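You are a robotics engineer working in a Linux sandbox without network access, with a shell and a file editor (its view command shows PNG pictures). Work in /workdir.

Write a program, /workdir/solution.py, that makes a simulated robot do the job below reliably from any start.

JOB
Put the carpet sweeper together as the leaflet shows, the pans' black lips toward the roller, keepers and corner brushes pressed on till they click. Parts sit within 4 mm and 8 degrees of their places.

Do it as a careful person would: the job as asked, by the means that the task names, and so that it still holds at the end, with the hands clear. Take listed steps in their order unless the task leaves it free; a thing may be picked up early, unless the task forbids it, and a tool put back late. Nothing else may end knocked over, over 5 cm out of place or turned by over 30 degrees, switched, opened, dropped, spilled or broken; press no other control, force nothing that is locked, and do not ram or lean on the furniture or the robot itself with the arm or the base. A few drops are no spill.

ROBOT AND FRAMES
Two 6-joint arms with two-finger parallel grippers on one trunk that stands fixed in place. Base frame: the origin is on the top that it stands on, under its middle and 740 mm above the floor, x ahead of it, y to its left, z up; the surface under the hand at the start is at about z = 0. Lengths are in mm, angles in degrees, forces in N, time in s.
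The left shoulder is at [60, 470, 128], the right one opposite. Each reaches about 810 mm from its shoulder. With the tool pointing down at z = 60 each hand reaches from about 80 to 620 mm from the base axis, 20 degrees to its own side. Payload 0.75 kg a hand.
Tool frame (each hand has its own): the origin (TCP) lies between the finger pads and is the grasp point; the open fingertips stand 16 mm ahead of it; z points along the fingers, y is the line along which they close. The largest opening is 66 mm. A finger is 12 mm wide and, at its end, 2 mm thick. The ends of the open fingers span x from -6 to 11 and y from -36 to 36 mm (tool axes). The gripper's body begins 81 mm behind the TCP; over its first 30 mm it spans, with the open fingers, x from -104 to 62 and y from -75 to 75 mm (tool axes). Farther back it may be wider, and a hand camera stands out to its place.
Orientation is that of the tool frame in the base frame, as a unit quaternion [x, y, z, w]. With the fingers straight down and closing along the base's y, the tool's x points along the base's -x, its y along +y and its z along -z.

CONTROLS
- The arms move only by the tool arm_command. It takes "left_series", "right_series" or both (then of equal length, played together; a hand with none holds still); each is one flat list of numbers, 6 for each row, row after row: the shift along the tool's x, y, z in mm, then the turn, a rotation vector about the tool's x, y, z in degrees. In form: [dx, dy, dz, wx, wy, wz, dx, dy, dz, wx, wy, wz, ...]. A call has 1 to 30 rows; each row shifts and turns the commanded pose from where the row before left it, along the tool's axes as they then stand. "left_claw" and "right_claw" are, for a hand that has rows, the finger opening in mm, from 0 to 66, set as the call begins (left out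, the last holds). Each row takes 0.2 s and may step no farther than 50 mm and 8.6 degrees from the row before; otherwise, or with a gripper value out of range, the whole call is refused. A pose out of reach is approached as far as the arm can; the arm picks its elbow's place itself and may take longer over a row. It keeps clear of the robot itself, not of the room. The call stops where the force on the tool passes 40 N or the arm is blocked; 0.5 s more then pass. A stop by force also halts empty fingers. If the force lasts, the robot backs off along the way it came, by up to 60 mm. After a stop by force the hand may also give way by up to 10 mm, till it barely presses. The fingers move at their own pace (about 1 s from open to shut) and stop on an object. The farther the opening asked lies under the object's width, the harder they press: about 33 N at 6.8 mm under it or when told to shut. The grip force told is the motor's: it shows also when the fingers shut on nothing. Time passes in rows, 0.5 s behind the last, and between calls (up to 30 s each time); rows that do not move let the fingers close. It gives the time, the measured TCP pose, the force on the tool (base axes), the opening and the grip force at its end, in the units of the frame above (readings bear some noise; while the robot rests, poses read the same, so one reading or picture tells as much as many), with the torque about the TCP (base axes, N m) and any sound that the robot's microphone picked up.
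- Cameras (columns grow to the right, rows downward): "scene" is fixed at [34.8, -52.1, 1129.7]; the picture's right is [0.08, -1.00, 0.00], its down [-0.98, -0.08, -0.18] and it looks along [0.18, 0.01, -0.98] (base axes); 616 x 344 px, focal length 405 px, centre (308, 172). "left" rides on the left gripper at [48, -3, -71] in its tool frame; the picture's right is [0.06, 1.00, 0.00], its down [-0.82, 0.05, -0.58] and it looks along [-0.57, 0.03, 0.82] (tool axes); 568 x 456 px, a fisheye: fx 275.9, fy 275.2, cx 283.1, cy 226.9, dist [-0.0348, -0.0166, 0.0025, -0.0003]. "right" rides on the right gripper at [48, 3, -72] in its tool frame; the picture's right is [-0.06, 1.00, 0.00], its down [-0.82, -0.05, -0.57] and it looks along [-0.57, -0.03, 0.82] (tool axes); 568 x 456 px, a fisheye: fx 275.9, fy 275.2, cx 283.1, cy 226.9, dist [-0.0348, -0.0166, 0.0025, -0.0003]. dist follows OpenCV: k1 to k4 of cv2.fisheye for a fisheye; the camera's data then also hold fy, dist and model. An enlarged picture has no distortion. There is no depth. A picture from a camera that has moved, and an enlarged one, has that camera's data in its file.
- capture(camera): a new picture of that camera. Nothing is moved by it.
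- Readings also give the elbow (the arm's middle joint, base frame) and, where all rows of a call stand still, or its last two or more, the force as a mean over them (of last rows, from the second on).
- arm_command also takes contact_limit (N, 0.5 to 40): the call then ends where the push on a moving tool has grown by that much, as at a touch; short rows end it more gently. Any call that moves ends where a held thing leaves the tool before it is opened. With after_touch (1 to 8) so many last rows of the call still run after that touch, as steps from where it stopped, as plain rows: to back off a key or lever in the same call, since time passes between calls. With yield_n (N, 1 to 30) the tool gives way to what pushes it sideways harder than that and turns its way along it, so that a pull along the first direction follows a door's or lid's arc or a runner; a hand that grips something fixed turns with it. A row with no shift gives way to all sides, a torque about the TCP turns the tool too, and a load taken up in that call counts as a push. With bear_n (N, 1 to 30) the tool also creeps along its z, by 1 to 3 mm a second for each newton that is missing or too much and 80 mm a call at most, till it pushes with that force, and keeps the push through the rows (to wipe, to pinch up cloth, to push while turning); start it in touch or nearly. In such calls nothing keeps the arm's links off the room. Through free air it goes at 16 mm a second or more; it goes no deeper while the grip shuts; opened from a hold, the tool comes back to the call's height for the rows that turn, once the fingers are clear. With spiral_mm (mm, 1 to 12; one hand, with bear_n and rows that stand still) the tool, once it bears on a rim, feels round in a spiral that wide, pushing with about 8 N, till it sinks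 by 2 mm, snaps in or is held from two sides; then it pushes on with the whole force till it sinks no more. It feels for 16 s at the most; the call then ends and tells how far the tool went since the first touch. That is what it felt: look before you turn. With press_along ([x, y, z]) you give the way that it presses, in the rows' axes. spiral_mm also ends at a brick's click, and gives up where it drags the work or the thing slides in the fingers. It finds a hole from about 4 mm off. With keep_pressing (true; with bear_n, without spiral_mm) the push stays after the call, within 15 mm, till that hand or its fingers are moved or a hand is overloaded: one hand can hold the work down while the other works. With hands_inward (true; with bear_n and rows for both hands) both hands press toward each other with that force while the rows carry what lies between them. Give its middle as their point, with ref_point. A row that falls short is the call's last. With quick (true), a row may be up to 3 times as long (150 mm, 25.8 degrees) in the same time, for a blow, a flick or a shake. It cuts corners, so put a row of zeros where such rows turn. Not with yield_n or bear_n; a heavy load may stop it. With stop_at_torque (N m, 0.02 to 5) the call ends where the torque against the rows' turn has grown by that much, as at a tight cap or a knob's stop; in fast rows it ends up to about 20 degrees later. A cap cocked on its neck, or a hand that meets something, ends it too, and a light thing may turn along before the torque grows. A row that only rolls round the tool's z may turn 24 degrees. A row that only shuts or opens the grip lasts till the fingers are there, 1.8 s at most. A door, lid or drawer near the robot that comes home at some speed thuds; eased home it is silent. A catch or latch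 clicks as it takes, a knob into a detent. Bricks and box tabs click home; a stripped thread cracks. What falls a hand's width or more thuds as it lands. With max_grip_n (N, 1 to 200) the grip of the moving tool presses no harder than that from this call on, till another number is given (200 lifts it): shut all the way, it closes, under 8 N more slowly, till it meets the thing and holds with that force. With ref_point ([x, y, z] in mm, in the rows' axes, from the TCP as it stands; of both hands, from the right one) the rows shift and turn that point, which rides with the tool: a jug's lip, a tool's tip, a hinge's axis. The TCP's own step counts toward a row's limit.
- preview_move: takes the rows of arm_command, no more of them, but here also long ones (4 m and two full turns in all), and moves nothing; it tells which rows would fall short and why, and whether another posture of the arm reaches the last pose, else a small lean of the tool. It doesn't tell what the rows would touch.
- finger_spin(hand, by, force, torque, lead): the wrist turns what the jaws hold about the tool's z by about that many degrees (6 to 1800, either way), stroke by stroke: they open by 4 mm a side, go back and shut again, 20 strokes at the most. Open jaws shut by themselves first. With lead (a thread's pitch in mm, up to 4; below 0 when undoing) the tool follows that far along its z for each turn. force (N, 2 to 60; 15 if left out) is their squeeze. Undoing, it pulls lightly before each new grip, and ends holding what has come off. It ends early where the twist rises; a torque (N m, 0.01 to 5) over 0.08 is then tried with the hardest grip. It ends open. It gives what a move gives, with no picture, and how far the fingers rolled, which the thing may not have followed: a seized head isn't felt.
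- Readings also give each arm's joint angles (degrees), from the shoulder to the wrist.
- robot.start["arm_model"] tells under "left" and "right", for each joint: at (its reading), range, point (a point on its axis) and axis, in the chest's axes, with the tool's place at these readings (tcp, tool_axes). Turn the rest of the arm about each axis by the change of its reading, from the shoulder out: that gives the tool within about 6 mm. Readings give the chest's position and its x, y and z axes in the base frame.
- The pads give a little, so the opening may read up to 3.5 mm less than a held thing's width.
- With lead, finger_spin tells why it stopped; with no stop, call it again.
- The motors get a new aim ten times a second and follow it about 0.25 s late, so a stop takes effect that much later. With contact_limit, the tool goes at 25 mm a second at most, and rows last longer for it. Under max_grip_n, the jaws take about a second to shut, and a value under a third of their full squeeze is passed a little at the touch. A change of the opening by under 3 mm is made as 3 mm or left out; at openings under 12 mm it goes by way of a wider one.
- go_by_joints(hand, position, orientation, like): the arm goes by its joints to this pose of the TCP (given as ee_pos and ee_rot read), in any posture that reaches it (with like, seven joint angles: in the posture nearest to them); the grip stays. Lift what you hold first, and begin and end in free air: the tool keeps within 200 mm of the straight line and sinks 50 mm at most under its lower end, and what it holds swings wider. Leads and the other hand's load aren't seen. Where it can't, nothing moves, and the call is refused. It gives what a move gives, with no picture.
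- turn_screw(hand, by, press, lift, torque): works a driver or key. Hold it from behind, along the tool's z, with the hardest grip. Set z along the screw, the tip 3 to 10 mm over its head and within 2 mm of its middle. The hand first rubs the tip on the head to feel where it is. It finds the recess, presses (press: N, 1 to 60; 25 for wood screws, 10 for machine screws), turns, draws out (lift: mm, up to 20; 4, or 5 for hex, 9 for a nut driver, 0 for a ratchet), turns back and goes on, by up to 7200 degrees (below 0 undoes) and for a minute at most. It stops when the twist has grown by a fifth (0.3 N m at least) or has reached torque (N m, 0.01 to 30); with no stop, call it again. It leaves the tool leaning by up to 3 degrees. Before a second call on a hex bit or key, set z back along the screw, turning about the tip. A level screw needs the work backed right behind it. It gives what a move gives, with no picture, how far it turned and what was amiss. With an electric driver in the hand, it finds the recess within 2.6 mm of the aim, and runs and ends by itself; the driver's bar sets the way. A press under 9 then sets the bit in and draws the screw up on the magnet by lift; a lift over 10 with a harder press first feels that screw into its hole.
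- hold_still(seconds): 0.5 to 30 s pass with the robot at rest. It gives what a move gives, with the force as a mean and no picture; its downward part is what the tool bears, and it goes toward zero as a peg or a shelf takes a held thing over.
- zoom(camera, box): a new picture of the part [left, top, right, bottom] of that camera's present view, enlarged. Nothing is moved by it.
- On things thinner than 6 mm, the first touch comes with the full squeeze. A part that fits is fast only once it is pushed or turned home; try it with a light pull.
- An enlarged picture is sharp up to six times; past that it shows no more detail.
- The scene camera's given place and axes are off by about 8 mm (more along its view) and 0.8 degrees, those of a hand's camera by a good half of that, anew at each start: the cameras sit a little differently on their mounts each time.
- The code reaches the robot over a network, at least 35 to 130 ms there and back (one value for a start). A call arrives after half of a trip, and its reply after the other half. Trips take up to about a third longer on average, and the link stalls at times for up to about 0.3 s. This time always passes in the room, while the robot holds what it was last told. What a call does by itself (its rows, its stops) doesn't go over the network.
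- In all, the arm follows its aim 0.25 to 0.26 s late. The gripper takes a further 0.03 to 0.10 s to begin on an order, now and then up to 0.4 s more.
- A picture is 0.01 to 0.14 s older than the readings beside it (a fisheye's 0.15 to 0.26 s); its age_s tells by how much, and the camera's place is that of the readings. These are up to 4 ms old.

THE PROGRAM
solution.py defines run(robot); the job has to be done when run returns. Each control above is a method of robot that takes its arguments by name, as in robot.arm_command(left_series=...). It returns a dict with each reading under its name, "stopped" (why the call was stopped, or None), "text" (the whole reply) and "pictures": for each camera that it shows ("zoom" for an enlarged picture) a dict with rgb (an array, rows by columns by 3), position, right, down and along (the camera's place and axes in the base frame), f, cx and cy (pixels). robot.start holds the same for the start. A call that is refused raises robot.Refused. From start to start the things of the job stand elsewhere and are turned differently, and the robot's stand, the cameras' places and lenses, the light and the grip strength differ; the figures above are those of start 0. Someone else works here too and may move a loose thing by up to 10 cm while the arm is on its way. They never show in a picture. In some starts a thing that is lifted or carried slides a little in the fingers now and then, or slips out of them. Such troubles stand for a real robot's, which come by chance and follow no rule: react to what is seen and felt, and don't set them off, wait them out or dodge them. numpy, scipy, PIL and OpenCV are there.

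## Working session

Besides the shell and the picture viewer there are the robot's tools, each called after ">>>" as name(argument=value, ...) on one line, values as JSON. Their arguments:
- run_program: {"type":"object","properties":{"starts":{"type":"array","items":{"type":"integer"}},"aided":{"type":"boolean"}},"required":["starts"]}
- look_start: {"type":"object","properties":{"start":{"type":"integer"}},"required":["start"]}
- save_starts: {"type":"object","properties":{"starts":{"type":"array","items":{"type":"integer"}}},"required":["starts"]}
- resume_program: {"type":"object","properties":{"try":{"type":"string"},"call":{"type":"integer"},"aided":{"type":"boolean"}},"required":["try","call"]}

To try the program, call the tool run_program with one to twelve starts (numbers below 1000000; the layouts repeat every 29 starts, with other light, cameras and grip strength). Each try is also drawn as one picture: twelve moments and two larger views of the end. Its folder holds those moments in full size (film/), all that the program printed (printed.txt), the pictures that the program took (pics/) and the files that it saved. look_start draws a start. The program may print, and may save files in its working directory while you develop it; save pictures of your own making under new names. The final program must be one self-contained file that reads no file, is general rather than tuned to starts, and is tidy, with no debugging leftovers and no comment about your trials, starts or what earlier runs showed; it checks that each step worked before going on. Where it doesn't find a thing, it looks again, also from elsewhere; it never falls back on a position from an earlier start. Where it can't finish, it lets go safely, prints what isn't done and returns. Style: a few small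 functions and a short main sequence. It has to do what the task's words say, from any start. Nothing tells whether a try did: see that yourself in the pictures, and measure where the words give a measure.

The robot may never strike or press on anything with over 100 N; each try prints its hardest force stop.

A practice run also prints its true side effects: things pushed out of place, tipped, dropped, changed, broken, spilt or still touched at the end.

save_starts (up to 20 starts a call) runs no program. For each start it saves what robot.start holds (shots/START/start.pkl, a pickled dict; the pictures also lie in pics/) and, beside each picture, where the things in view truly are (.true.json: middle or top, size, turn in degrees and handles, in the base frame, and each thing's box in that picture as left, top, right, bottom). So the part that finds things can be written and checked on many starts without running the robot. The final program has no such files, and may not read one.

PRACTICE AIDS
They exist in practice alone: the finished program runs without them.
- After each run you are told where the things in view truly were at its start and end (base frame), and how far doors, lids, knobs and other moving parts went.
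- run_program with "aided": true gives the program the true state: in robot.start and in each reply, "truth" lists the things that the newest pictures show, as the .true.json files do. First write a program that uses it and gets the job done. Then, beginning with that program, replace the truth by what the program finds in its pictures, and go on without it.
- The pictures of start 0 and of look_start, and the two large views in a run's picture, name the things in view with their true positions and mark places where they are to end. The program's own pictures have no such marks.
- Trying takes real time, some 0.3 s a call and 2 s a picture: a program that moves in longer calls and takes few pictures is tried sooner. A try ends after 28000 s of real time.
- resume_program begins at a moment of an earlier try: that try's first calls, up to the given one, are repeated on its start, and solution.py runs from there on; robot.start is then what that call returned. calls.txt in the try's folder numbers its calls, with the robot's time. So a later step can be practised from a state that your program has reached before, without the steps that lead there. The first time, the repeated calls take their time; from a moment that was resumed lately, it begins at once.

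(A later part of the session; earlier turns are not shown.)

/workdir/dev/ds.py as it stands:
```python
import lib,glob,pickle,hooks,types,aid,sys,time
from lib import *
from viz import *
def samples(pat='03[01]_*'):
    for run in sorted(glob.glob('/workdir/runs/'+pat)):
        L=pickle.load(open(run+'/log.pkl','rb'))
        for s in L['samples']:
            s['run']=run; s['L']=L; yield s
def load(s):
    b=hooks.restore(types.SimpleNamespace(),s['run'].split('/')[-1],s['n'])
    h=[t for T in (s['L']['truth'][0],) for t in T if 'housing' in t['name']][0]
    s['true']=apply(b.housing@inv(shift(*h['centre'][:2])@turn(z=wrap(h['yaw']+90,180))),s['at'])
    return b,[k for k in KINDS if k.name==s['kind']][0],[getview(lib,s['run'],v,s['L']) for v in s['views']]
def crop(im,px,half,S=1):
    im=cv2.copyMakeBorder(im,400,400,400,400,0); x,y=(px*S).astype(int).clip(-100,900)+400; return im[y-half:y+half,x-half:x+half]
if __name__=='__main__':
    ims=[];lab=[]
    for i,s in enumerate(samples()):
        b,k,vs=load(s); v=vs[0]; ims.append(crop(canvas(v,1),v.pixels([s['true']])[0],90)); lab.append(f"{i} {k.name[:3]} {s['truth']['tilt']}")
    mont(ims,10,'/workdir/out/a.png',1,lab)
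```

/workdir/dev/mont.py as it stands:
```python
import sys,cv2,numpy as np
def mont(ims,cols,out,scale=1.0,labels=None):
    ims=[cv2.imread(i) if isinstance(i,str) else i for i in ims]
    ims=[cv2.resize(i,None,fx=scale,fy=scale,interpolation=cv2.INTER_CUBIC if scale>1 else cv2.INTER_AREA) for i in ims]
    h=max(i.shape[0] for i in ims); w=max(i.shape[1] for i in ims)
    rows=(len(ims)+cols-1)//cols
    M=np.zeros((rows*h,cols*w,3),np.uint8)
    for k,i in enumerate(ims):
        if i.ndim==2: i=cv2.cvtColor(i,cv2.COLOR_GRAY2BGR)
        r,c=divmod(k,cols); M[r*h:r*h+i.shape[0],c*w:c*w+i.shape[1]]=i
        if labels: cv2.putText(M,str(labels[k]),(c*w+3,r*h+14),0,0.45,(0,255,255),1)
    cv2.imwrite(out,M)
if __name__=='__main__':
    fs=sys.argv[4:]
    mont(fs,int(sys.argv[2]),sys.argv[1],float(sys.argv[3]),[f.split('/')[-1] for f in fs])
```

>>> run_program(starts=[93,95,97,99,101,102])

```text
start 93: the program ran to its end; ended at 1021 s after 601 calls; force stops 0; side effects: none; picture: runs/034_start93/film.png
truly, at the start (base frame, mm): carpet sweeper housing middle [265.0, 54.0, 24.0], turned -94.0 degrees; brush roller middle [417.0, 350.0, 29.0], turned -90.0 degrees; sweeper comb middle [353.0, 350.0, 31.0], turned -90.0 degrees; dust pan middle [425.0, -260.0, 30.0], turned -90.0 degrees; sweeper wheel middle [259.0, -164.0, 31.0], turned -90.0 degrees; sweeper wheel middle [259.0, -228.0, 31.0], turned -90.0 degrees; sweeper comb middle [308.0, 350.0, 31.0], turned -90.0 degrees; dust pan middle [338.0, -260.0, 30.0], turned -90.0 degrees; sweeper wheel middle [259.0, -292.0, 31.0], turned -90.0 degrees; sweeper wheel middle [259.0, -356.0, 31.0], turned -90.0 degrees; axle keeper middle [72.0, 269.0, 12.0], turned -160.0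 degrees; corner brush middle [430.0, 41.0, 12.0], turned 2.0 degrees; corner brush middle [221.0, -444.0, 12.0], turned -118.0 degrees; axle keeper middle [201.0, 350.0, 18.0], turned 0.0 degrees; corner brush middle [69.0, -207.0, 12.0], turned -149.0 degrees; corner brush middle [30.0, -100.0, 12.0], turned -160.0 degrees
truly, at the end (base frame, mm): carpet sweeper housing middle [265.0, 54.0, 24.0], turned -94.0 degrees; brush roller middle [265.0, 54.0, 38.0], turned -95.0 degrees; sweeper comb middle [295.0, 52.0, 35.0], turned 86.0 degrees; dust pan middle [192.0, 58.0, 31.0], turned 85.0 degrees; sweeper wheel middle [325.0, 161.0, 36.0], turned 86.0 degrees; sweeper wheel middle [308.0, -62.0, 36.0], turned -94.0 degrees; sweeper comb middle [236.0, 56.0, 35.0], turned -94.0 degrees; dust pan middle [337.0, 48.0, 31.0], turned -95.0 degrees; sweeper wheel middle [205.0, -52.0, 36.0], turned -95.0 degrees; sweeper wheel middle [223.0, 169.0, 36.0], turned -94.0 degrees; axle keeper middle [272.0, 144.0, 48.0], turned -95.0 degrees; corner brush middle [366.0, 157.0, 50.0], turned -106.0 degrees; corner brush middle [182.0, 172.0, 50.0], turned 87.0 degrees; axle keeper middle [258.0, -36.0, 48.0], turned -94.0 degrees; corner brush middle [164.0, -50.0, 50.0], turned -3.0 degrees; corner brush middle [349.0, -64.0, 50.0], turned 151.0 degrees
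The sweeper is put together.
 601 calls

start 95: the program ran to its end; ended at 1108 s after 640 calls; force stops 0; side effects: none; picture: runs/034_start95/film.png
truly, at the start (base frame, mm): carpet sweeper housing middle [338.0, -5.0, 24.0], turned -90.0 degrees; brush roller middle [463.0, 292.0, 29.0], turned -89.0 degrees; sweeper comb middle [398.0, 291.0, 31.0], turned -89.0 degrees; dust pan middle [475.0, -310.0, 30.0], turned -90.0 degrees; sweeper wheel middle [309.0, -214.0, 31.0], turned -90.0 degrees; sweeper wheel middle [309.0, -278.0, 31.0], turned -90.0 degrees; sweeper comb middle [353.0, 290.0, 31.0], turned -89.0 degrees; dust pan middle [388.0, -310.0, 30.0], turned -90.0 degrees; sweeper wheel middle [309.0, -342.0, 31.0], turned -90.0 degrees; sweeper wheel middle [309.0, -406.0, 31.0], turned -90.0 degrees; axle keeper middle [209.0, 169.0, 15.0], turned 96.0 degrees; corner brush middle [165.0, -103.0, 12.0], turned -147.0 degrees; corner brush middle [126.0, -216.0, 12.0], turned 51.0 degrees; axle keeper middle [220.0, 303.0, 16.0], turned 1.0 degrees; corner brush middle [270.0, -164.0, 12.0], turned -9.0 degrees; corner brush middle [101.0, -76.0, 12.0], turned -21.0 degrees
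truly, at the end (base frame, mm): carpet sweeper housing middle [338.0, -5.0, 24.0], turned -90.0 degrees; brush roller middle [338.0, -3.0, 38.0], turned 90.0 degrees; sweeper comb middle [308.0, -7.0, 35.0], turned 90.0 degrees; dust pan middle [265.0, -6.0, 31.0], turned 91.0 degrees; sweeper wheel middle [285.0, 107.0, 36.0], turned 90.0 degrees; sweeper wheel middle [390.0, 106.0, 36.0], turned -89.0 degrees; sweeper comb middle [368.0, -6.0, 35.0], turned 90.0 degrees; dust pan middle [410.0, -4.0, 31.0], turned -90.0 degrees; sweeper wheel middle [287.0, -115.0, 36.0], turned 90.0 degrees; sweeper wheel middle [391.0, -115.0, 36.0], turned 90.0 degrees; axle keeper middle [338.0, 85.0, 48.0], turned 90.0 degrees; corner brush middle [431.0, -116.0, 50.0], turned 18.0 degrees; corner brush middle [246.0, -116.0, 50.0], turned -87.0 degrees; axle keeper middle [338.0, -95.0, 48.0], turned -90.0 degrees; corner brush middle [245.0, 106.0, 50.0], turned -69.0 degrees; corner brush middle [430.0, 106.0, 50.0], turned 33.0 degrees
The sweeper is put together.
 640 calls

start 97: the program ran to its end; ended at 1083 s after 626 calls; force stops 0; side effects: none; picture: runs/034_start97/film.png
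truly, at the start (base frame, mm): carpet sweeper housing middle [271.0, 49.0, 24.0], turned -97.0 degrees; brush roller middle [418.0, 350.0, 29.0], turned -90.0 degrees; sweeper comb middle [353.0, 350.0, 31.0], turned -90.0 degrees; dust pan middle [425.0, -260.0, 30.0], turned -90.0 degrees; sweeper wheel middle [259.0, -164.0, 31.0], turned -90.0 degrees; sweeper wheel middle [259.0, -228.0, 31.0], turned -90.0 degrees; sweeper comb middle [308.0, 350.0, 31.0], turned -90.0 degrees; dust pan middle [338.0, -260.0, 30.0], turned -90.0 degrees; sweeper wheel middle [259.0, -292.0, 31.0], turned -90.0 degrees; sweeper wheel middle [259.0, -356.0, 31.0], turned -90.0 degrees; axle keeper middle [253.0, 350.0, 18.0], turned 0.0 degrees; corner brush middle [108.0, -217.0, 12.0], turned -87.0 degrees; corner brush middle [93.0, -290.0, 12.0], turned -156.0 degrees; axle keeper middle [99.0, 314.0, 14.0], turned 126.0 degrees; corner brush middle [329.0, -380.0, 16.0], turned -174.0 degrees; corner brush middle [229.0, -444.0, 12.0], turned 89.0 degrees
truly, at the end (base frame, mm): carpet sweeper housing middle [271.0, 49.0, 24.0], turned -97.0 degrees; brush roller middle [272.0, 51.0, 38.0], turned -97.0 degrees; sweeper comb middle [241.0, 51.0, 35.0], turned 83.0 degrees; dust pan middle [344.0, 41.0, 31.0], turned -97.0 degrees; sweeper wheel middle [206.0, -55.0, 36.0], turned 83.0 degrees; sweeper wheel middle [336.0, 153.0, 36.0], turned 84.0 degrees; sweeper comb middle [301.0, 45.0, 35.0], turned 84.0 degrees; dust pan middle [199.0, 58.0, 31.0], turned 83.0 degrees; sweeper wheel middle [310.0, -67.0, 36.0], turned 83.0 degrees; sweeper wheel middle [232.0, 165.0, 36.0], turned 84.0 degrees; axle keeper middle [282.0, 138.0, 48.0], turned -96.0 degrees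; corner brush middle [350.0, -72.0, 50.0], turned 176.0 degrees; corner brush middle [167.0, -51.0, 50.0], turned 13.0 degrees; axle keeper middle [261.0, -41.0, 48.0], turned 83.0 degrees; corner brush middle [376.0, 149.0, 50.0], turned -101.0 degrees; corner brush middle [192.0, 170.0, 50.0], turned -51.0 degrees
The sweeper is put together.
 626 calls

start 99: the program ran to its end; ended at 1041 s after 627 calls; force stops 0; side effects: none; picture: runs/034_start99/film.png
truly, at the start (base frame, mm): carpet sweeper housing middle [348.0, 13.0, 24.0], turned -92.0 degrees; brush roller middle [468.0, 300.0, 29.0], turned -90.0 degrees; sweeper comb middle [403.0, 300.0, 31.0], turned -90.0 degrees; dust pan middle [475.0, -310.0, 30.0], turned -90.0 degrees; sweeper wheel middle [309.0, -214.0, 31.0], turned -90.0 degrees; sweeper wheel middle [309.0, -278.0, 31.0], turned -90.0 degrees; sweeper comb middle [358.0, 300.0, 31.0], turned -90.0 degrees; dust pan middle [388.0, -310.0, 30.0], turned -90.0 degrees; sweeper wheel middle [309.0, -342.0, 31.0], turned -90.0 degrees; sweeper wheel middle [309.0, -406.0, 31.0], turned -90.0 degrees; axle keeper middle [160.0, 207.0, 12.0], turned -168.0 degrees; corner brush middle [155.0, 33.0, 12.0], turned -169.0 degrees; corner brush middle [164.0, -136.0, 12.0], turned -18.0 degrees; axle keeper middle [225.0, 367.0, 15.0], turned 91.0 degrees; corner brush middle [405.0, -485.0, 12.0], turned 70.0 degrees; corner brush middle [98.0, -258.0, 12.0], turned -29.0 degrees
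truly, at the end (base frame, mm): carpet sweeper housing middle [348.0, 13.0, 24.0], turned -92.0 degrees; brush roller middle [348.0, 15.0, 38.0], turned -92.0 degrees; sweeper comb middle [319.0, 12.0, 35.0], turned 88.0 degrees; dust pan middle [421.0, 11.0, 31.0], turned -91.0 degrees; sweeper wheel middle [299.0, 125.0, 36.0], turned 89.0 degrees; sweeper wheel middle [403.0, 122.0, 36.0], turned -91.0 degrees; sweeper comb middle [378.0, 11.0, 35.0], turned 88.0 degrees; dust pan middle [277.0, 15.0, 31.0], turned 89.0 degrees; sweeper wheel middle [293.0, -97.0, 36.0], turned 89.0 degrees; sweeper wheel middle [397.0, -100.0, 36.0], turned 89.0 degrees; axle keeper middle [351.0, 103.0, 48.0], turned 88.0 degrees; corner brush middle [437.0, -101.0, 50.0], turned 148.0 degrees; corner brush middle [444.0, 121.0, 50.0], turned -23.0 degrees; axle keeper middle [346.0, -77.0, 48.0], turned -91.0 degrees; corner brush middle [253.0, -95.0, 50.0], turned 65.0 degrees; corner brush middle [259.0, 126.0, 50.0], turned -149.0 degrees
The sweeper is put together.
 627 calls

start 101: the program ran to its end; ended at 1168 s after 668 calls; force stops 0; side effects: none; picture: runs/034_start101/film.png
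truly, at the start (base frame, mm): carpet sweeper housing middle [341.0, 35.0, 24.0], turned -84.0 degrees; brush roller middle [459.0, 368.0, 29.0], turned -88.0 degrees; sweeper comb middle [395.0, 366.0, 31.0], turned -88.0 degrees; dust pan middle [475.0, -260.0, 30.0], turned -90.0 degrees; sweeper wheel middle [309.0, -164.0, 31.0], turned -90.0 degrees; sweeper wheel middle [309.0, -228.0, 31.0], turned -90.0 degrees; sweeper comb middle [350.0, 365.0, 31.0], turned -88.0 degrees; dust pan middle [388.0, -260.0, 30.0], turned -90.0 degrees; sweeper wheel middle [309.0, -292.0, 31.0], turned -90.0 degrees; sweeper wheel middle [309.0, -356.0, 31.0], turned -90.0 degrees; axle keeper middle [295.0, 363.0, 18.0], turned 2.0 degrees; corner brush middle [224.0, -372.0, 16.0], turned -16.0 degrees; corner brush middle [142.0, -220.0, 12.0], turned 89.0 degrees; axle keeper middle [218.0, 317.0, 16.0], turned 171.0 degrees; corner brush middle [284.0, -446.0, 12.0], turned -48.0 degrees; corner brush middle [229.0, -270.0, 16.0], turned 101.0 degrees
truly, at the end (base frame, mm): carpet sweeper housing middle [341.0, 35.0, 24.0], turned -84.0 degrees; brush roller middle [341.0, 37.0, 38.0], turned -83.0 degrees; sweeper comb middle [312.0, 31.0, 35.0], turned -84.0 degrees; dust pan middle [413.0, 42.0, 31.0], turned -84.0 degrees; sweeper wheel middle [405.0, -71.0, 36.0], turned -84.0 degrees; sweeper wheel middle [381.0, 152.0, 36.0], turned 97.0 degrees; sweeper comb middle [371.0, 37.0, 35.0], turned -83.0 degrees; dust pan middle [268.0, 27.0, 31.0], turned 97.0 degrees; sweeper wheel middle [276.0, 139.0, 36.0], turned 97.0 degrees; sweeper wheel middle [302.0, -82.0, 36.0], turned -83.0 degrees; axle keeper middle [331.0, 124.0, 48.0], turned -83.0 degrees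; corner brush middle [446.0, -65.0, 50.0], turned -98.0 degrees; corner brush middle [262.0, -86.0, 50.0], turned -146.0 degrees; axle keeper middle [351.0, -55.0, 48.0], turned 96.0 degrees; corner brush middle [421.0, 155.0, 50.0], turned -27.0 degrees; corner brush middle [237.0, 134.0, 50.0], turned -168.0 degrees
keeper: stopped in row 6 (left hand): the held thing left the tool; the commande
The sweeper is put together.
 668 calls

start 102: the program ran to its end; ended at 1002 s after 567 calls; force stops 0; side effects: none; picture: runs/034_start102/film.png
truly, at the start (base frame, mm): carpet sweeper housing middle [326.0, -96.0, 24.0], turned -92.0 degrees; brush roller middle [468.0, 200.0, 29.0], turned -90.0 degrees; sweeper comb middle [403.0, 200.0, 31.0], turned -90.0 degrees; dust pan middle [475.0, -410.0, 30.0], turned -90.0 degrees; sweeper wheel middle [309.0, -314.0, 31.0], turned -90.0 degrees; sweeper wheel middle [309.0, -378.0, 31.0], turned -90.0 degrees; sweeper comb middle [358.0, 200.0, 31.0], turned -90.0 degrees; dust pan middle [388.0, -410.0, 30.0], turned -90.0 degrees; sweeper wheel middle [309.0, -442.0, 31.0], turned -90.0 degrees; sweeper wheel middle [309.0, -506.0, 31.0], turned -90.0 degrees; axle keeper middle [303.0, 200.0, 18.0], turned 0.0 degrees; corner brush middle [149.0, -163.0, 12.0], turned 119.0 degrees; corner brush middle [169.0, -276.0, 12.0], turned -118.0 degrees; axle keeper middle [198.0, 251.0, 14.0], turned 36.0 degrees; corner brush middle [425.0, -521.0, 16.0], turned -88.0 degrees; corner brush middle [262.0, -601.0, 12.0], turned 9.0 degrees
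truly, at the end (base frame, mm): carpet sweeper housing middle [326.0, -96.0, 24.0], turned -92.0 degrees; brush roller middle [326.0, -94.0, 38.0], turned -92.0 degrees; sweeper comb middle [296.0, -96.0, 35.0], turned 87.0 degrees; dust pan middle [255.0, -93.0, 31.0], turned 88.0 degrees; sweeper wheel middle [382.0, 13.0, 36.0], turned 88.0 degrees; sweeper wheel middle [270.0, -205.0, 36.0], turned 88.0 degrees; sweeper comb middle [356.0, -97.0, 35.0], turned -92.0 degrees; dust pan middle [398.0, -100.0, 31.0], turned -92.0 degrees; sweeper wheel middle [374.0, -209.0, 36.0], turned -92.0 degrees; sweeper wheel middle [279.0, 17.0, 36.0], turned 87.0 degrees; axle keeper middle [322.0, -186.0, 48.0], turned -93.0 degrees; corner brush middle [414.0, -211.0, 50.0], turned -49.0 degrees; corner brush middle [423.0, 11.0, 50.0], turned 27.0 degrees; axle keeper middle [330.0, -6.0, 48.0], turned -92.0 degrees; corner brush middle [229.0, -203.0, 50.0], turned 157.0 degrees; corner brush middle [238.0, 19.0, 50.0], turned 129.0 degrees
The sweeper is put together.
 567 calls
```

```bash
cd /workdir; cat runs/034_start101/printed.txt | cut -c1-300 | head; grep -n -A14 "held thing" runs/034_start101/out.txt | cut -c1-150
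```

```text
keeper: stopped in row 6 (left hand): the held thing left the tool; the commande
The sweeper is put together.
 668 calls
431:keeper: stopped in row 6 (left hand): the held thing left the tool; the commanded pose is now the measured one; trying again
432-keeper 0 572
433- examine keeper [289. 361.  60.] 0.8 [ 288.  362.   17.   -0.    0. -177.] 581
434-  way up 197.2 30.0
435-keeper 0 581
436- plan left 5 11.5 cost 0.3 0.7 0.0 to [327. 123.  46.  -0.  -0.  97.]
437-  way up 50.8 29.4
438-  part 0.99 0.93 [-0.6 -1.  -1.3  0.1 -0.   0. ]
439-  part 0.97 0.86 [ 0.2 -0.  -1.1 -0.2 -0.  -0.1]
440-  part 0.95 0.86 [-0.1  0.1 -0.2 -0.4 -0.  -0. ]
441-  grip 11.0 33.3 [-0.6  0.6 -0.8  0.1  0.3  0.1]
442-  held 11.0
443-  part 0.88 0.85 [-0.   0.2  0.5  0.1 -0.1 -0.2]
444-  housing 0.9 [ 1.1  0.7  1.   0.2 -0.   0.1]
445-  held 11.0
```

View /workdir/runs/034_start101/film.png

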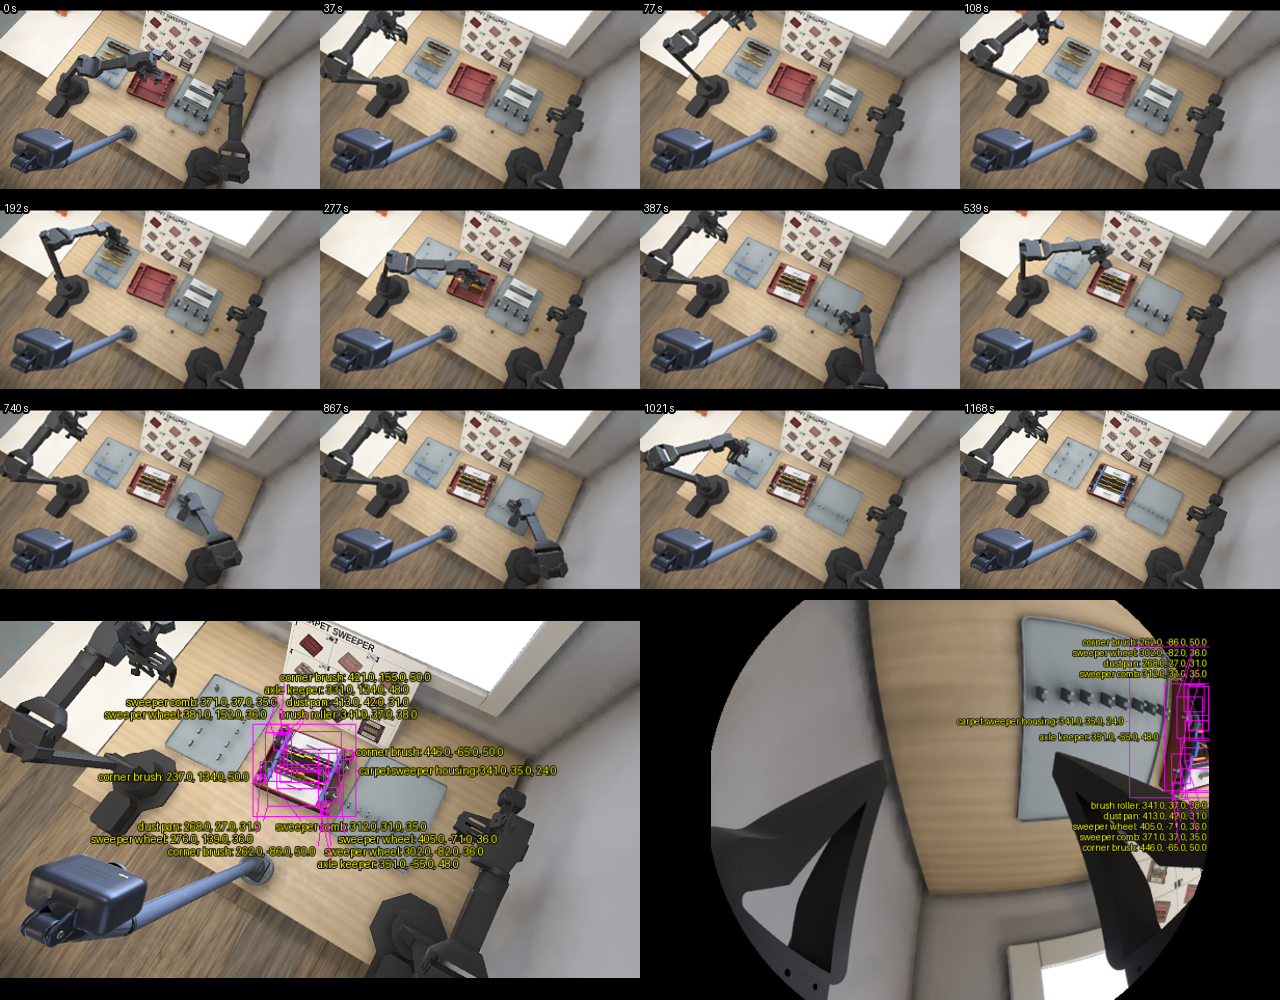

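>>> run_program(starts=[105,106,108,109,112,113,114,90,91,115])

```text
start 105: the program ran to its end; ended at 1254 s after 626 calls; force stops 0; side effects: none; picture: runs/035_start105/film.png
truly, at the start (base frame, mm): carpet sweeper housing middle [322.0, -10.0, 24.0], turned -91.0 degrees; brush roller middle [461.0, 323.0, 29.0], turned -87.0 degrees; sweeper comb middle [396.0, 320.0, 31.0], turned -87.0 degrees; dust pan middle [475.0, -310.0, 30.0], turned -90.0 degrees; sweeper wheel middle [309.0, -214.0, 31.0], turned -90.0 degrees; sweeper wheel middle [309.0, -278.0, 31.0], turned -90.0 degrees; sweeper comb middle [351.0, 318.0, 31.0], turned -87.0 degrees; dust pan middle [388.0, -310.0, 30.0], turned -90.0 degrees; sweeper wheel middle [309.0, -342.0, 31.0], turned -90.0 degrees; sweeper wheel middle [309.0, -406.0, 31.0], turned -90.0 degrees; axle keeper middle [296.0, 316.0, 18.0], turned 3.0 degrees; corner brush middle [287.0, -493.0, 12.0], turned 178.0 degrees; corner brush middle [241.0, -401.0, 16.0], turned -36.0 degrees; axle keeper middle [185.0, 282.0, 14.0], turned -20.0 degrees; corner brush middle [137.0, 31.0, 12.0], turned -43.0 degrees; corner brush middle [434.0, -425.0, 16.0], turned 37.0 degrees
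truly, at the end (base frame, mm): carpet sweeper housing middle [322.0, -10.0, 24.0], turned -91.0 degrees; brush roller middle [322.0, -8.0, 38.0], turned -91.0 degrees; sweeper comb middle [352.0, -10.0, 35.0], turned 89.0 degrees; dust pan middle [249.0, -11.0, 31.0], turned 89.0 degrees; sweeper wheel middle [269.0, -121.0, 36.0], turned 90.0 degrees; sweeper wheel middle [373.0, -121.0, 36.0], turned -91.0 degrees; sweeper comb middle [293.0, -11.0, 35.0], turned 89.0 degrees; dust pan middle [394.0, -12.0, 31.0], turned -91.0 degrees; sweeper wheel middle [376.0, 99.0, 36.0], turned 90.0 degrees; sweeper wheel middle [271.0, 101.0, 36.0], turned 90.0 degrees; axle keeper middle [321.0, -100.0, 48.0], turned 89.0 degrees; corner brush middle [229.0, -120.0, 50.0], turned 117.0 degrees; corner brush middle [231.0, 102.0, 50.0], turned -110.0 degrees; axle keeper middle [323.0, 80.0, 48.0], turned -91.0 degrees; corner brush middle [416.0, 100.0, 50.0], turned -101.0 degrees; corner brush middle [414.0, -122.0, 50.0], turned -52.0 degrees
The sweeper is put together.
 626 calls

start 106: the program did not end by itself; ended at 138 s after 75 calls; force stops 0; side effects: none; picture: runs/035_start106/film.png
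truly, at the start (base frame, mm): carpet sweeper housing middle [316.0, 39.0, 24.0], turned -97.0 degrees; brush roller middle [409.0, 346.0, 29.0], turned -92.0 degrees; sweeper comb middle [344.0, 349.0, 31.0], turned -92.0 degrees; dust pan middle [425.0, -260.0, 30.0], turned -90.0 degrees; sweeper wheel middle [259.0, -164.0, 31.0], turned -90.0 degrees; sweeper wheel middle [259.0, -228.0, 31.0], turned -90.0 degrees; sweeper comb middle [299.0, 350.0, 31.0], turned -92.0 degrees; dust pan middle [338.0, -260.0, 30.0], turned -90.0 degrees; sweeper wheel middle [259.0, -292.0, 31.0], turned -90.0 degrees; sweeper wheel middle [259.0, -356.0, 31.0], turned -90.0 degrees; axle keeper middle [170.0, 237.0, 15.0], turned 90.0 degrees; corner brush middle [59.0, -104.0, 12.0], turned -157.0 degrees; corner brush middle [31.0, -216.0, 12.0], turned 47.0 degrees; axle keeper middle [104.0, 310.0, 14.0], turned -61.0 degrees; corner brush middle [228.0, -482.0, 12.0], turned -82.0 degrees; corner brush middle [142.0, -91.0, 12.0], turned -164.0 degrees
truly, at the end (base frame, mm): carpet sweeper housing middle [316.0, 39.0, 24.0], turned -97.0 degrees; brush roller middle [409.0, 346.0, 29.0], turned -92.0 degrees; sweeper comb middle [344.0, 349.0, 31.0], turned -92.0 degrees; dust pan middle [425.0, -260.0, 30.0], turned -90.0 degrees; sweeper wheel middle [259.0, -164.0, 31.0], turned -90.0 degrees; sweeper wheel middle [259.0, -228.0, 31.0], turned -90.0 degrees; sweeper comb middle [299.0, 350.0, 31.0], turned -92.0 degrees; dust pan middle [338.0, -260.0, 30.0], turned -90.0 degrees; sweeper wheel middle [259.0, -292.0, 31.0], turned -90.0 degrees; sweeper wheel middle [259.0, -356.0, 31.0], turned -90.0 degrees; axle keeper middle [170.0, 237.0, 15.0], turned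 90.0 degrees; corner brush middle [59.0, -104.0, 12.0], turned -157.0 degrees; corner brush middle [31.0, -216.0, 12.0], turned 47.0 degrees; axle keeper middle [104.0, 310.0, 14.0], turned -61.0 degrees; corner brush middle [228.0, -482.0, 12.0], turned -82.0 degrees; corner brush middle [142.0, -91.0, 12.0], turned -164.0 degrees

start 108: the program ran to its end; ended at 1259 s after 638 calls; force stops 0; side effects: none; picture: runs/035_start108/film.png
truly, at the start (base frame, mm): carpet sweeper housing middle [334.0, 0.0, 24.0], turned -92.0 degrees; brush roller middle [468.0, 300.0, 29.0], turned -90.0 degrees; sweeper comb middle [403.0, 300.0, 31.0], turned -90.0 degrees; dust pan middle [475.0, -310.0, 30.0], turned -90.0 degrees; sweeper wheel middle [309.0, -214.0, 31.0], turned -90.0 degrees; sweeper wheel middle [309.0, -278.0, 31.0], turned -90.0 degrees; sweeper comb middle [358.0, 300.0, 31.0], turned -90.0 degrees; dust pan middle [388.0, -310.0, 30.0], turned -90.0 degrees; sweeper wheel middle [309.0, -342.0, 31.0], turned -90.0 degrees; sweeper wheel middle [309.0, -406.0, 31.0], turned -90.0 degrees; axle keeper middle [57.0, 167.0, 12.0], turned 165.0 degrees; corner brush middle [44.0, -289.0, 12.0], turned -132.0 degrees; corner brush middle [139.0, 16.0, 12.0], turned 85.0 degrees; axle keeper middle [256.0, 389.0, 15.0], turned -146.0 degrees; corner brush middle [105.0, -66.0, 12.0], turned -174.0 degrees; corner brush middle [75.0, -132.0, 12.0], turned 157.0 degrees
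truly, at the end (base frame, mm): carpet sweeper housing middle [334.0, 0.0, 24.0], turned -92.0 degrees; brush roller middle [334.0, 2.0, 38.0], turned -92.0 degrees; sweeper comb middle [304.0, 0.0, 35.0], turned 88.0 degrees; dust pan middle [261.0, 4.0, 31.0], turned 88.0 degrees; sweeper wheel middle [382.0, -113.0, 36.0], turned -92.0 degrees; sweeper wheel middle [278.0, -108.0, 36.0], turned -92.0 degrees; sweeper comb middle [364.0, -2.0, 35.0], turned -92.0 degrees; dust pan middle [407.0, -2.0, 31.0], turned -92.0 degrees; sweeper wheel middle [390.0, 108.0, 36.0], turned 88.0 degrees; sweeper wheel middle [286.0, 113.0, 36.0], turned -92.0 degrees; axle keeper middle [330.0, -90.0, 48.0], turned 87.0 degrees; corner brush middle [246.0, 114.0, 50.0], turned -76.0 degrees; corner brush middle [422.0, -115.0, 50.0], turned 72.0 degrees; axle keeper middle [337.0, 90.0, 48.0], turned 88.0 degrees; corner brush middle [431.0, 107.0, 50.0], turned -148.0 degrees; corner brush middle [237.0, -107.0, 50.0], turned 153.0 degrees
The sweeper is put together.
 638 calls

start 109: the program ran to its end; ended at 1270 s after 634 calls; force stops 0; side effects: none; picture: runs/035_start109/film.png
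truly, at the start (base frame, mm): carpet sweeper housing middle [325.0, -12.0, 24.0], turned -85.0 degrees; brush roller middle [468.0, 300.0, 29.0], turned -90.0 degrees; sweeper comb middle [403.0, 300.0, 31.0], turned -90.0 degrees; dust pan middle [475.0, -310.0, 30.0], turned -90.0 degrees; sweeper wheel middle [309.0, -214.0, 31.0], turned -90.0 degrees; sweeper wheel middle [309.0, -278.0, 31.0], turned -90.0 degrees; sweeper comb middle [358.0, 300.0, 31.0], turned -90.0 degrees; dust pan middle [388.0, -310.0, 30.0], turned -90.0 degrees; sweeper wheel middle [309.0, -342.0, 31.0], turned -90.0 degrees; sweeper wheel middle [309.0, -406.0, 31.0], turned -90.0 degrees; axle keeper middle [191.0, 317.0, 14.0], turned -161.0 degrees; corner brush middle [119.0, -69.0, 12.0], turned -39.0 degrees; axle keeper middle [273.0, 258.0, 16.0], turned 179.0 degrees; corner brush middle [299.0, -504.0, 12.0], turned 52.0 degrees; corner brush middle [572.0, -332.0, 12.0], turned 161.0 degrees; parts tray middle [363.0, -310.0, 18.0], turned -90.0 degrees
truly, at the end (base frame, mm): carpet sweeper housing middle [325.0, -12.0, 24.0], turned -85.0 degrees; brush roller middle [325.0, -10.0, 38.0], turned -85.0 degrees; sweeper comb middle [295.0, -16.0, 35.0], turned 95.0 degrees; dust pan middle [254.0, -17.0, 31.0], turned 95.0 degrees; sweeper wheel middle [264.0, 94.0, 36.0], turned 94.0 degrees; sweeper wheel middle [283.0, -129.0, 36.0], turned -85.0 degrees; sweeper comb middle [355.0, -10.0, 35.0], turned 95.0 degrees; dust pan middle [396.0, -7.0, 31.0], turned -85.0 degrees; sweeper wheel middle [387.0, -119.0, 36.0], turned -84.0 degrees; sweeper wheel middle [367.0, 103.0, 36.0], turned 96.0 degrees; axle keeper middle [333.0, -102.0, 48.0], turned -85.0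 degrees; corner brush middle [408.0, 106.0, 50.0], turned -36.0 degrees; corner brush middle [223.0, 90.0, 50.0], turned -163.0 degrees; axle keeper middle [317.0, 77.0, 48.0], turned -84.0 degrees; corner brush middle [243.0, -131.0, 50.0], turned -35.0 degrees; corner brush middle [427.0, -115.0, 50.0], turned 92.0 degrees
pan: the pan has been moved
The sweeper is put together.
 634 calls

start 112: the program ran to its end; ended at 1378 s after 683 calls; force stops 0; side effects: none; picture: runs/035_start112/film.png
truly, at the start (base frame, mm): carpet sweeper housing middle [291.0, 46.0, 24.0], turned -92.0 degrees; brush roller middle [418.0, 350.0, 29.0], turned -90.0 degrees; sweeper comb middle [353.0, 350.0, 31.0], turned -90.0 degrees; dust pan middle [425.0, -260.0, 30.0], turned -90.0 degrees; sweeper wheel middle [259.0, -164.0, 31.0], turned -90.0 degrees; sweeper wheel middle [259.0, -228.0, 31.0], turned -90.0 degrees; sweeper comb middle [308.0, 350.0, 31.0], turned -90.0 degrees; dust pan middle [338.0, -260.0, 30.0], turned -90.0 degrees; sweeper wheel middle [259.0, -292.0, 31.0], turned -90.0 degrees; sweeper wheel middle [259.0, -356.0, 31.0], turned -90.0 degrees; axle keeper middle [119.0, 126.0, 12.0], turned 173.0 degrees; corner brush middle [140.0, -41.0, 12.0], turned 153.0 degrees; corner brush middle [440.0, 44.0, 12.0], turned 15.0 degrees; axle keeper middle [249.0, 450.0, 15.0], turned 161.0 degrees; corner brush middle [27.0, -226.0, 12.0], turned -136.0 degrees; corner brush middle [321.0, -424.0, 12.0], turned -156.0 degrees
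truly, at the end (base frame, mm): carpet sweeper housing middle [292.0, 46.0, 24.0], turned -92.0 degrees; brush roller middle [292.0, 48.0, 38.0], turned 87.0 degrees; sweeper comb middle [322.0, 44.0, 35.0], turned 88.0 degrees; dust pan middle [364.0, 43.0, 31.0], turned -93.0 degrees; sweeper wheel middle [348.0, 155.0, 36.0], turned 88.0 degrees; sweeper wheel middle [338.0, -68.0, 36.0], turned -92.0 degrees; sweeper comb middle [262.0, 49.0, 35.0], turned 88.0 degrees; dust pan middle [219.0, 50.0, 31.0], turned 87.0 degrees; sweeper wheel middle [235.0, -62.0, 36.0], turned 88.0 degrees; sweeper wheel middle [245.0, 159.0, 36.0], turned 88.0 degrees; axle keeper middle [295.0, 136.0, 48.0], turned 87.0 degrees; corner brush middle [389.0, 153.0, 50.0], turned 60.0 degrees; corner brush middle [204.0, 161.0, 50.0], turned -91.0 degrees; axle keeper middle [288.0, -44.0, 48.0], turned 88.0 degrees; corner brush middle [379.0, -68.0, 50.0], turned -58.0 degrees; corner brush middle [195.0, -61.0, 50.0], turned -81.0 degrees
pan: the pan has been moved
The sweeper is put together.
 683 calls

start 113: the program did not end by itself; ended at 137 s after 75 calls; force stops 0; side effects: none; picture: runs/035_start113/film.png
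truly, at the start (base frame, mm): carpet sweeper housing middle [292.0, 25.0, 24.0], turned -91.0 degrees; brush roller middle [412.0, 366.0, 29.0], turned -89.0 degrees; sweeper comb middle [348.0, 365.0, 31.0], turned -89.0 degrees; dust pan middle [425.0, -260.0, 30.0], turned -90.0 degrees; sweeper wheel middle [259.0, -164.0, 31.0], turned -90.0 degrees; sweeper wheel middle [259.0, -228.0, 31.0], turned -90.0 degrees; sweeper comb middle [303.0, 365.0, 31.0], turned -89.0 degrees; dust pan middle [338.0, -260.0, 30.0], turned -90.0 degrees; sweeper wheel middle [259.0, -292.0, 31.0], turned -90.0 degrees; sweeper wheel middle [259.0, -356.0, 31.0], turned -90.0 degrees; axle keeper middle [272.0, 368.0, 16.0], turned 175.0 degrees; corner brush middle [74.0, -105.0, 12.0], turned -34.0 degrees; corner brush middle [367.0, -470.0, 12.0], turned 148.0 degrees; axle keeper middle [109.0, 66.0, 12.0], turned -169.0 degrees; corner brush middle [446.0, -88.0, 12.0], turned 117.0 degrees; corner brush middle [262.0, -479.0, 12.0], turned -23.0 degrees
truly, at the end (base frame, mm): carpet sweeper housing middle [292.0, 25.0, 24.0], turned -91.0 degrees; brush roller middle [412.0, 366.0, 29.0], turned -89.0 degrees; sweeper comb middle [348.0, 365.0, 31.0], turned -89.0 degrees; dust pan middle [425.0, -260.0, 30.0], turned -90.0 degrees; sweeper wheel middle [259.0, -164.0, 31.0], turned -90.0 degrees; sweeper wheel middle [259.0, -228.0, 31.0], turned -90.0 degrees; sweeper comb middle [303.0, 365.0, 31.0], turned -89.0 degrees; dust pan middle [338.0, -260.0, 30.0], turned -90.0 degrees; sweeper wheel middle [259.0, -292.0, 31.0], turned -90.0 degrees; sweeper wheel middle [259.0, -356.0, 31.0], turned -90.0 degrees; axle keeper middle [272.0, 368.0, 16.0], turned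 175.0 degrees; corner brush middle [74.0, -105.0, 12.0], turned -34.0 degrees; corner brush middle [367.0, -470.0, 12.0], turned 148.0 degrees; axle keeper middle [109.0, 66.0, 12.0], turned -169.0 degrees; corner brush middle [446.0, -88.0, 12.0], turned 117.0 degrees; corner brush middle [262.0, -479.0, 12.0], turned -23.0 degrees

start 114: the program ran to its end; ended at 1181 s after 623 calls; force stops 0; side effects: none; picture: runs/035_start114/film.png
truly, at the start (base frame, mm): carpet sweeper housing middle [325.0, -114.0, 24.0], turned -94.0 degrees; brush roller middle [467.0, 200.0, 29.0], turned -90.0 degrees; sweeper comb middle [403.0, 200.0, 31.0], turned -90.0 degrees; dust pan middle [475.0, -410.0, 30.0], turned -90.0 degrees; sweeper wheel middle [309.0, -314.0, 31.0], turned -90.0 degrees; sweeper wheel middle [309.0, -378.0, 31.0], turned -90.0 degrees; sweeper comb middle [358.0, 200.0, 31.0], turned -90.0 degrees; dust pan middle [388.0, -410.0, 30.0], turned -90.0 degrees; sweeper wheel middle [309.0, -442.0, 31.0], turned -90.0 degrees; sweeper wheel middle [309.0, -506.0, 31.0], turned -90.0 degrees; axle keeper middle [107.0, 248.0, 12.0], turned -7.0 degrees; corner brush middle [96.0, -166.0, 12.0], turned 145.0 degrees; corner brush middle [236.0, -611.0, 12.0], turned 167.0 degrees; axle keeper middle [173.0, 113.0, 14.0], turned -81.0 degrees; corner brush middle [305.0, -600.0, 12.0], turned 44.0 degrees; corner brush middle [479.0, -562.0, 12.0], turned 61.0 degrees
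truly, at the end (base frame, mm): carpet sweeper housing middle [325.0, -114.0, 24.0], turned -94.0 degrees; brush roller middle [325.0, -112.0, 38.0], turned -94.0 degrees; sweeper comb middle [296.0, -113.0, 35.0], turned -94.0 degrees; dust pan middle [397.0, -120.0, 31.0], turned -94.0 degrees; sweeper wheel middle [265.0, -221.0, 36.0], turned -94.0 degrees; sweeper wheel middle [385.0, -8.0, 36.0], turned 86.0 degrees; sweeper comb middle [355.0, -117.0, 35.0], turned 85.0 degrees; dust pan middle [254.0, -107.0, 31.0], turned 86.0 degrees; sweeper wheel middle [368.0, -229.0, 36.0], turned 86.0 degrees; sweeper wheel middle [282.0, 1.0, 36.0], turned 86.0 degrees; axle keeper middle [332.0, -24.0, 48.0], turned -95.0 degrees; corner brush middle [409.0, -232.0, 50.0], turned -150.0 degrees; corner brush middle [241.0, 4.0, 50.0], turned -92.0 degrees; axle keeper middle [318.0, -204.0, 48.0], turned 85.0 degrees; corner brush middle [225.0, -218.0, 50.0], turned -67.0 degrees; corner brush middle [426.0, -10.0, 50.0], turned 173.0 degrees
The sweeper is put together.
 623 calls

start 90: the program ran to its end; ended at 1596 s after 810 calls; force stops 0; side effects: none; picture: runs/035_start90/film.png
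truly, at the start (base frame, mm): carpet sweeper housing middle [328.0, -4.0, 24.0], turned -87.0 degrees; brush roller middle [467.0, 300.0, 29.0], turned -90.0 degrees; sweeper comb middle [403.0, 300.0, 31.0], turned -90.0 degrees; dust pan middle [475.0, -310.0, 30.0], turned -90.0 degrees; sweeper wheel middle [309.0, -214.0, 31.0], turned -90.0 degrees; sweeper wheel middle [309.0, -278.0, 31.0], turned -90.0 degrees; sweeper comb middle [358.0, 300.0, 31.0], turned -90.0 degrees; dust pan middle [388.0, -310.0, 30.0], turned -90.0 degrees; sweeper wheel middle [309.0, -342.0, 31.0], turned -90.0 degrees; sweeper wheel middle [309.0, -406.0, 31.0], turned -90.0 degrees; axle keeper middle [311.0, 140.0, 6.0], turned -86.0 degrees; corner brush middle [137.0, -35.0, 12.0], turned -93.0 degrees; corner brush middle [173.0, -390.0, 12.0], turned -67.0 degrees; axle keeper middle [215.0, 346.0, 15.0], turned 139.0 degrees; corner brush middle [357.0, -514.0, 12.0], turned -20.0 degrees; corner brush middle [132.0, -221.0, 12.0], turned -168.0 degrees
truly, at the end (base frame, mm): carpet sweeper housing middle [328.0, -4.0, 24.0], turned -87.0 degrees; brush roller middle [328.0, -5.0, 38.0], turned -87.0 degrees; sweeper comb middle [299.0, -5.0, 35.0], turned 93.0 degrees; dust pan middle [256.0, -7.0, 31.0], turned 93.0 degrees; sweeper wheel middle [385.0, -113.0, 36.0], turned 93.0 degrees; sweeper wheel middle [375.0, 109.0, 36.0], turned -87.0 degrees; sweeper comb middle [358.0, -3.0, 35.0], turned -87.0 degrees; dust pan middle [401.0, 0.0, 31.0], turned -87.0 degrees; sweeper wheel middle [271.0, 105.0, 36.0], turned 93.0 degrees; sweeper wheel middle [282.0, -117.0, 36.0], turned 93.0 degrees; axle keeper middle [332.0, -94.0, 48.0], turned 92.0 degrees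; corner brush middle [415.0, 111.0, 50.0], turned 66.0 degrees; corner brush middle [231.0, 103.0, 50.0], turned 150.0 degrees; axle keeper middle [324.0, 86.0, 48.0], turned 93.0 degrees; corner brush middle [241.0, -119.0, 50.0], turned -150.0 degrees; corner brush middle [426.0, -110.0, 50.0], turned -21.0 degrees
comb: the comb does not go into its place
comb: the comb does not go into its place
corner brush: the corner brush has been moved
The sweeper is put together.
 810 calls

start 91: the program ran to its end; ended at 1249 s after 642 calls; force stops 0; side effects: none; picture: runs/035_start91/film.png
truly, at the start (base frame, mm): carpet sweeper housing middle [342.0, 10.0, 24.0], turned -94.0 degrees; brush roller middle [468.0, 300.0, 29.0], turned -90.0 degrees; sweeper comb middle [403.0, 300.0, 31.0], turned -90.0 degrees; dust pan middle [467.0, -346.0, 30.0], turned 92.0 degrees; sweeper wheel middle [309.0, -214.0, 31.0], turned -90.0 degrees; sweeper wheel middle [309.0, -278.0, 31.0], turned -90.0 degrees; sweeper comb middle [358.0, 300.0, 31.0], turned -90.0 degrees; dust pan middle [388.0, -310.0, 30.0], turned -90.0 degrees; sweeper wheel middle [309.0, -342.0, 31.0], turned -90.0 degrees; sweeper wheel middle [309.0, -406.0, 31.0], turned -90.0 degrees; axle keeper middle [130.0, 110.0, 12.0], turned 161.0 degrees; corner brush middle [132.0, -133.0, 12.0], turned 103.0 degrees; corner brush middle [226.0, -398.0, 16.0], turned 145.0 degrees; axle keeper middle [216.0, 375.0, 15.0], turned 173.0 degrees; corner brush middle [164.0, -270.0, 12.0], turned -83.0 degrees; corner brush middle [237.0, -491.0, 12.0], turned -107.0 degrees
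truly, at the end (base frame, mm): carpet sweeper housing middle [342.0, 10.0, 24.0], turned -94.0 degrees; brush roller middle [341.0, 8.0, 38.0], turned -94.0 degrees; sweeper comb middle [372.0, 8.0, 35.0], turned 86.0 degrees; dust pan middle [270.0, 16.0, 31.0], turned 86.0 degrees; sweeper wheel middle [386.0, -104.0, 36.0], turned 86.0 degrees; sweeper wheel middle [282.0, -98.0, 36.0], turned -94.0 degrees; sweeper comb middle [312.0, 11.0, 35.0], turned 86.0 degrees; dust pan middle [414.0, 5.0, 31.0], turned -94.0 degrees; sweeper wheel middle [402.0, 116.0, 36.0], turned 86.0 degrees; sweeper wheel middle [297.0, 123.0, 36.0], turned 87.0 degrees; axle keeper middle [348.0, 100.0, 48.0], turned -94.0 degrees; corner brush middle [426.0, -107.0, 50.0], turned -6.0 degrees; corner brush middle [242.0, -94.0, 50.0], turned 35.0 degrees; axle keeper middle [335.0, -80.0, 48.0], turned 86.0 degrees; corner brush middle [442.0, 114.0, 50.0], turned 49.0 degrees; corner brush middle [257.0, 127.0, 50.0], turned 110.0 degrees
The sweeper is put together.
 642 calls

start 115: the program ran to its end; ended at 1510 s after 822 calls; force stops 0; side effects: none; picture: runs/035_start115/film.png
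truly, at the start (base frame, mm): carpet sweeper housing middle [335.0, 48.0, 24.0], turned -94.0 degrees; brush roller middle [468.0, 350.0, 29.0], turned -90.0 degrees; sweeper comb middle [403.0, 350.0, 31.0], turned -90.0 degrees; dust pan middle [475.0, -260.0, 30.0], turned -90.0 degrees; sweeper wheel middle [309.0, -164.0, 31.0], turned -90.0 degrees; sweeper wheel middle [309.0, -228.0, 31.0], turned -90.0 degrees; sweeper comb middle [358.0, 350.0, 31.0], turned -90.0 degrees; dust pan middle [388.0, -260.0, 30.0], turned -90.0 degrees; sweeper wheel middle [309.0, -292.0, 31.0], turned -90.0 degrees; sweeper wheel middle [309.0, -356.0, 31.0], turned -90.0 degrees; axle keeper middle [170.0, 351.0, 6.0], turned 175.0 degrees; corner brush middle [241.0, -193.0, 16.0], turned -33.0 degrees; corner brush middle [102.0, -135.0, 12.0], turned -127.0 degrees; axle keeper middle [251.0, 350.0, 18.0], turned 0.0 degrees; corner brush middle [343.0, -455.0, 12.0], turned -148.0 degrees; corner brush middle [603.0, -237.0, 12.0], turned 123.0 degrees
truly, at the end (base frame, mm): carpet sweeper housing middle [335.0, 48.0, 24.0], turned -94.0 degrees; brush roller middle [335.0, 46.0, 38.0], turned 86.0 degrees; sweeper comb middle [305.0, 49.0, 35.0], turned 86.0 degrees; dust pan middle [263.0, 53.0, 31.0], turned 86.0 degrees; sweeper wheel middle [275.0, -61.0, 36.0], turned 87.0 degrees; sweeper wheel middle [394.0, 156.0, 36.0], turned -94.0 degrees; sweeper comb middle [365.0, 45.0, 35.0], turned -94.0 degrees; dust pan middle [408.0, 42.0, 31.0], turned -93.0 degrees; sweeper wheel middle [378.0, -68.0, 36.0], turned -94.0 degrees; sweeper wheel middle [290.0, 161.0, 36.0], turned 86.0 degrees; axle keeper middle [329.0, -42.0, 48.0], turned 86.0 degrees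; corner brush middle [235.0, -56.0, 50.0], turned 41.0 degrees; corner brush middle [419.0, -69.0, 50.0], turned -162.0 degrees; axle keeper middle [341.0, 138.0, 48.0], turned 86.0 degrees; corner brush middle [435.0, 152.0, 50.0], turned 145.0 degrees; corner brush middle [250.0, 165.0, 50.0], turned 134.0 degrees
pan: the pan does not go into its place
The sweeper is put together.
 822 calls
```

```bash
cd /workdir; for s in 106 113; do ls runs/035_start$s; tail -n 5 runs/035_start$s/out.txt; tail -n 3 runs/035_start$s/calls.txt | cut -c1-200; cat runs/035_start$s/printed.txt | tail -5; done; dmesg 2>/dev/null | tail -20; free -m; cat /sys/fs/cgroup/memory.events /sys/fs/cgroup/memory.peak /sys/fs/cgroup/memory.max 2>/dev/null
```

```text
calls.txt
ck_38.pkl
film
film.png
out.txt
pics
printed.txt
solution.py
 spot wheel 0.06 [250.0, -579.0, 29.0]
 spot wheel 0.08 [421.0, -566.0, 29.0]
 spot wheel 0.18 [514.0, -112.0, 29.0]
 spot wheel 0.32 [466.0, -300.0, 29.0]
 spot keeper 0.89 [168.0, 240.0, 14.0]
73 134.9 s capture
74 138.1 s arm_command
75 138.3 s capture
calls.txt
ck_38.pkl
film
film.png
out.txt
pics
printed.txt
solution.py
 spot wheel 0.11 [514.0, -119.0, 29.0]
 spot wheel 0.06 [211.0, -576.0, 29.0]
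 spot wheel 0.27 [463.0, -220.0, 29.0]
 spot wheel 0.06 [670.0, -152.0, 29.0]
 spot wheel 0.61 [259.0, -228.0, 29.0]
73 133.4 s capture
74 136.7 s arm_command
75 136.8 s capture
               total        used        free      shared  buff/cache   available
Mem:            3984         349        3514          13         358        3635
Swap:              0           0           0
```

```bash
cd /workdir/dev; export OMP_NUM_THREADS=1 OPENBLAS_NUM_THREADS=1; cat t62.py; grep -n "def " viz.py; cat t70.py | head -30
```

```text
from sv import *
import io,contextlib,re
for r in sys.argv[1:] or RUNS+['027_%d'%s for s in(2,3,9,28,53,63,65,69)]:
    try: b,views,T=load(r)
    except Exception as e: print(r,'load',type(e).__name__); continue
    S=[]; rec=lib.recognise
    def myrec(bench,kind,poses,views):
        rs=[rec(bench,kind,[p],views) for p in poses]; S.append(rs); return max(rs,key=lambda x:x[0])
    lib.recognise=myrec; spot(b,KEEPER,views); lib.recognise=rec
    o=r
    for rs in S:
        best=max(rs,key=lambda x:x[0]); t=min([t for t in T if t['kind'] is KEEPER],key=lambda t:norm(t['at']-best[1][:3,3]))
        o+=f" | true {t['tilt']} got {np.degrees(np.arccos(best[1][2,2])):.0f} d {norm(t['at']-best[1][:3,3]):.0f} "+' '.join(f'{x[0]:.2f}'[1:] for x in rs)
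    print(o,flush=True)
4:def loadpic(f):
6:def canvas(view,s=2):
8:def dots(im,px,s=2,col=(0,255,0),r=1):
14:def overlay(lib,view,items,s=1.5,others=()):
20:def getview(lib,run,vid,L=None,pose=None):
28:def picfile(run,vid,L):
from ds import *
import time
sel=[int(a) for a in sys.argv[1:]]
for i,s in enumerate(samples()):
    if sel and i not in sel: continue
    b,k,vs=load(s); t0=time.time()
    sc,T=locate(b,k,vs,s['aim'])
    off=s['true']-s['at']
    ts=[t for t in s['all'] if aid.kind_of(t) is k]
    t=min(ts,key=lambda t:norm(np.array(t['centre'])+off-T[:3,3]))
    print(i,k.name[:6],'%.1fs'%(time.time()-t0),'score %.2f'%(sc),'err',(T[:3,3]-off-t['centre']).round(),'tilt',round(np.degrees(np.arccos(T[2,2]))),t['tilt'],'ypitch',round(np.degrees(np.arcsin(T[2,1]))),'' if t is s['truth'] or t['centre']==s['truth']['centre'] else 'OTHER',flush=True)
    pickle.dump((sc,T),open(f'/workdir/out/loc_{i}.pkl','wb'))
```

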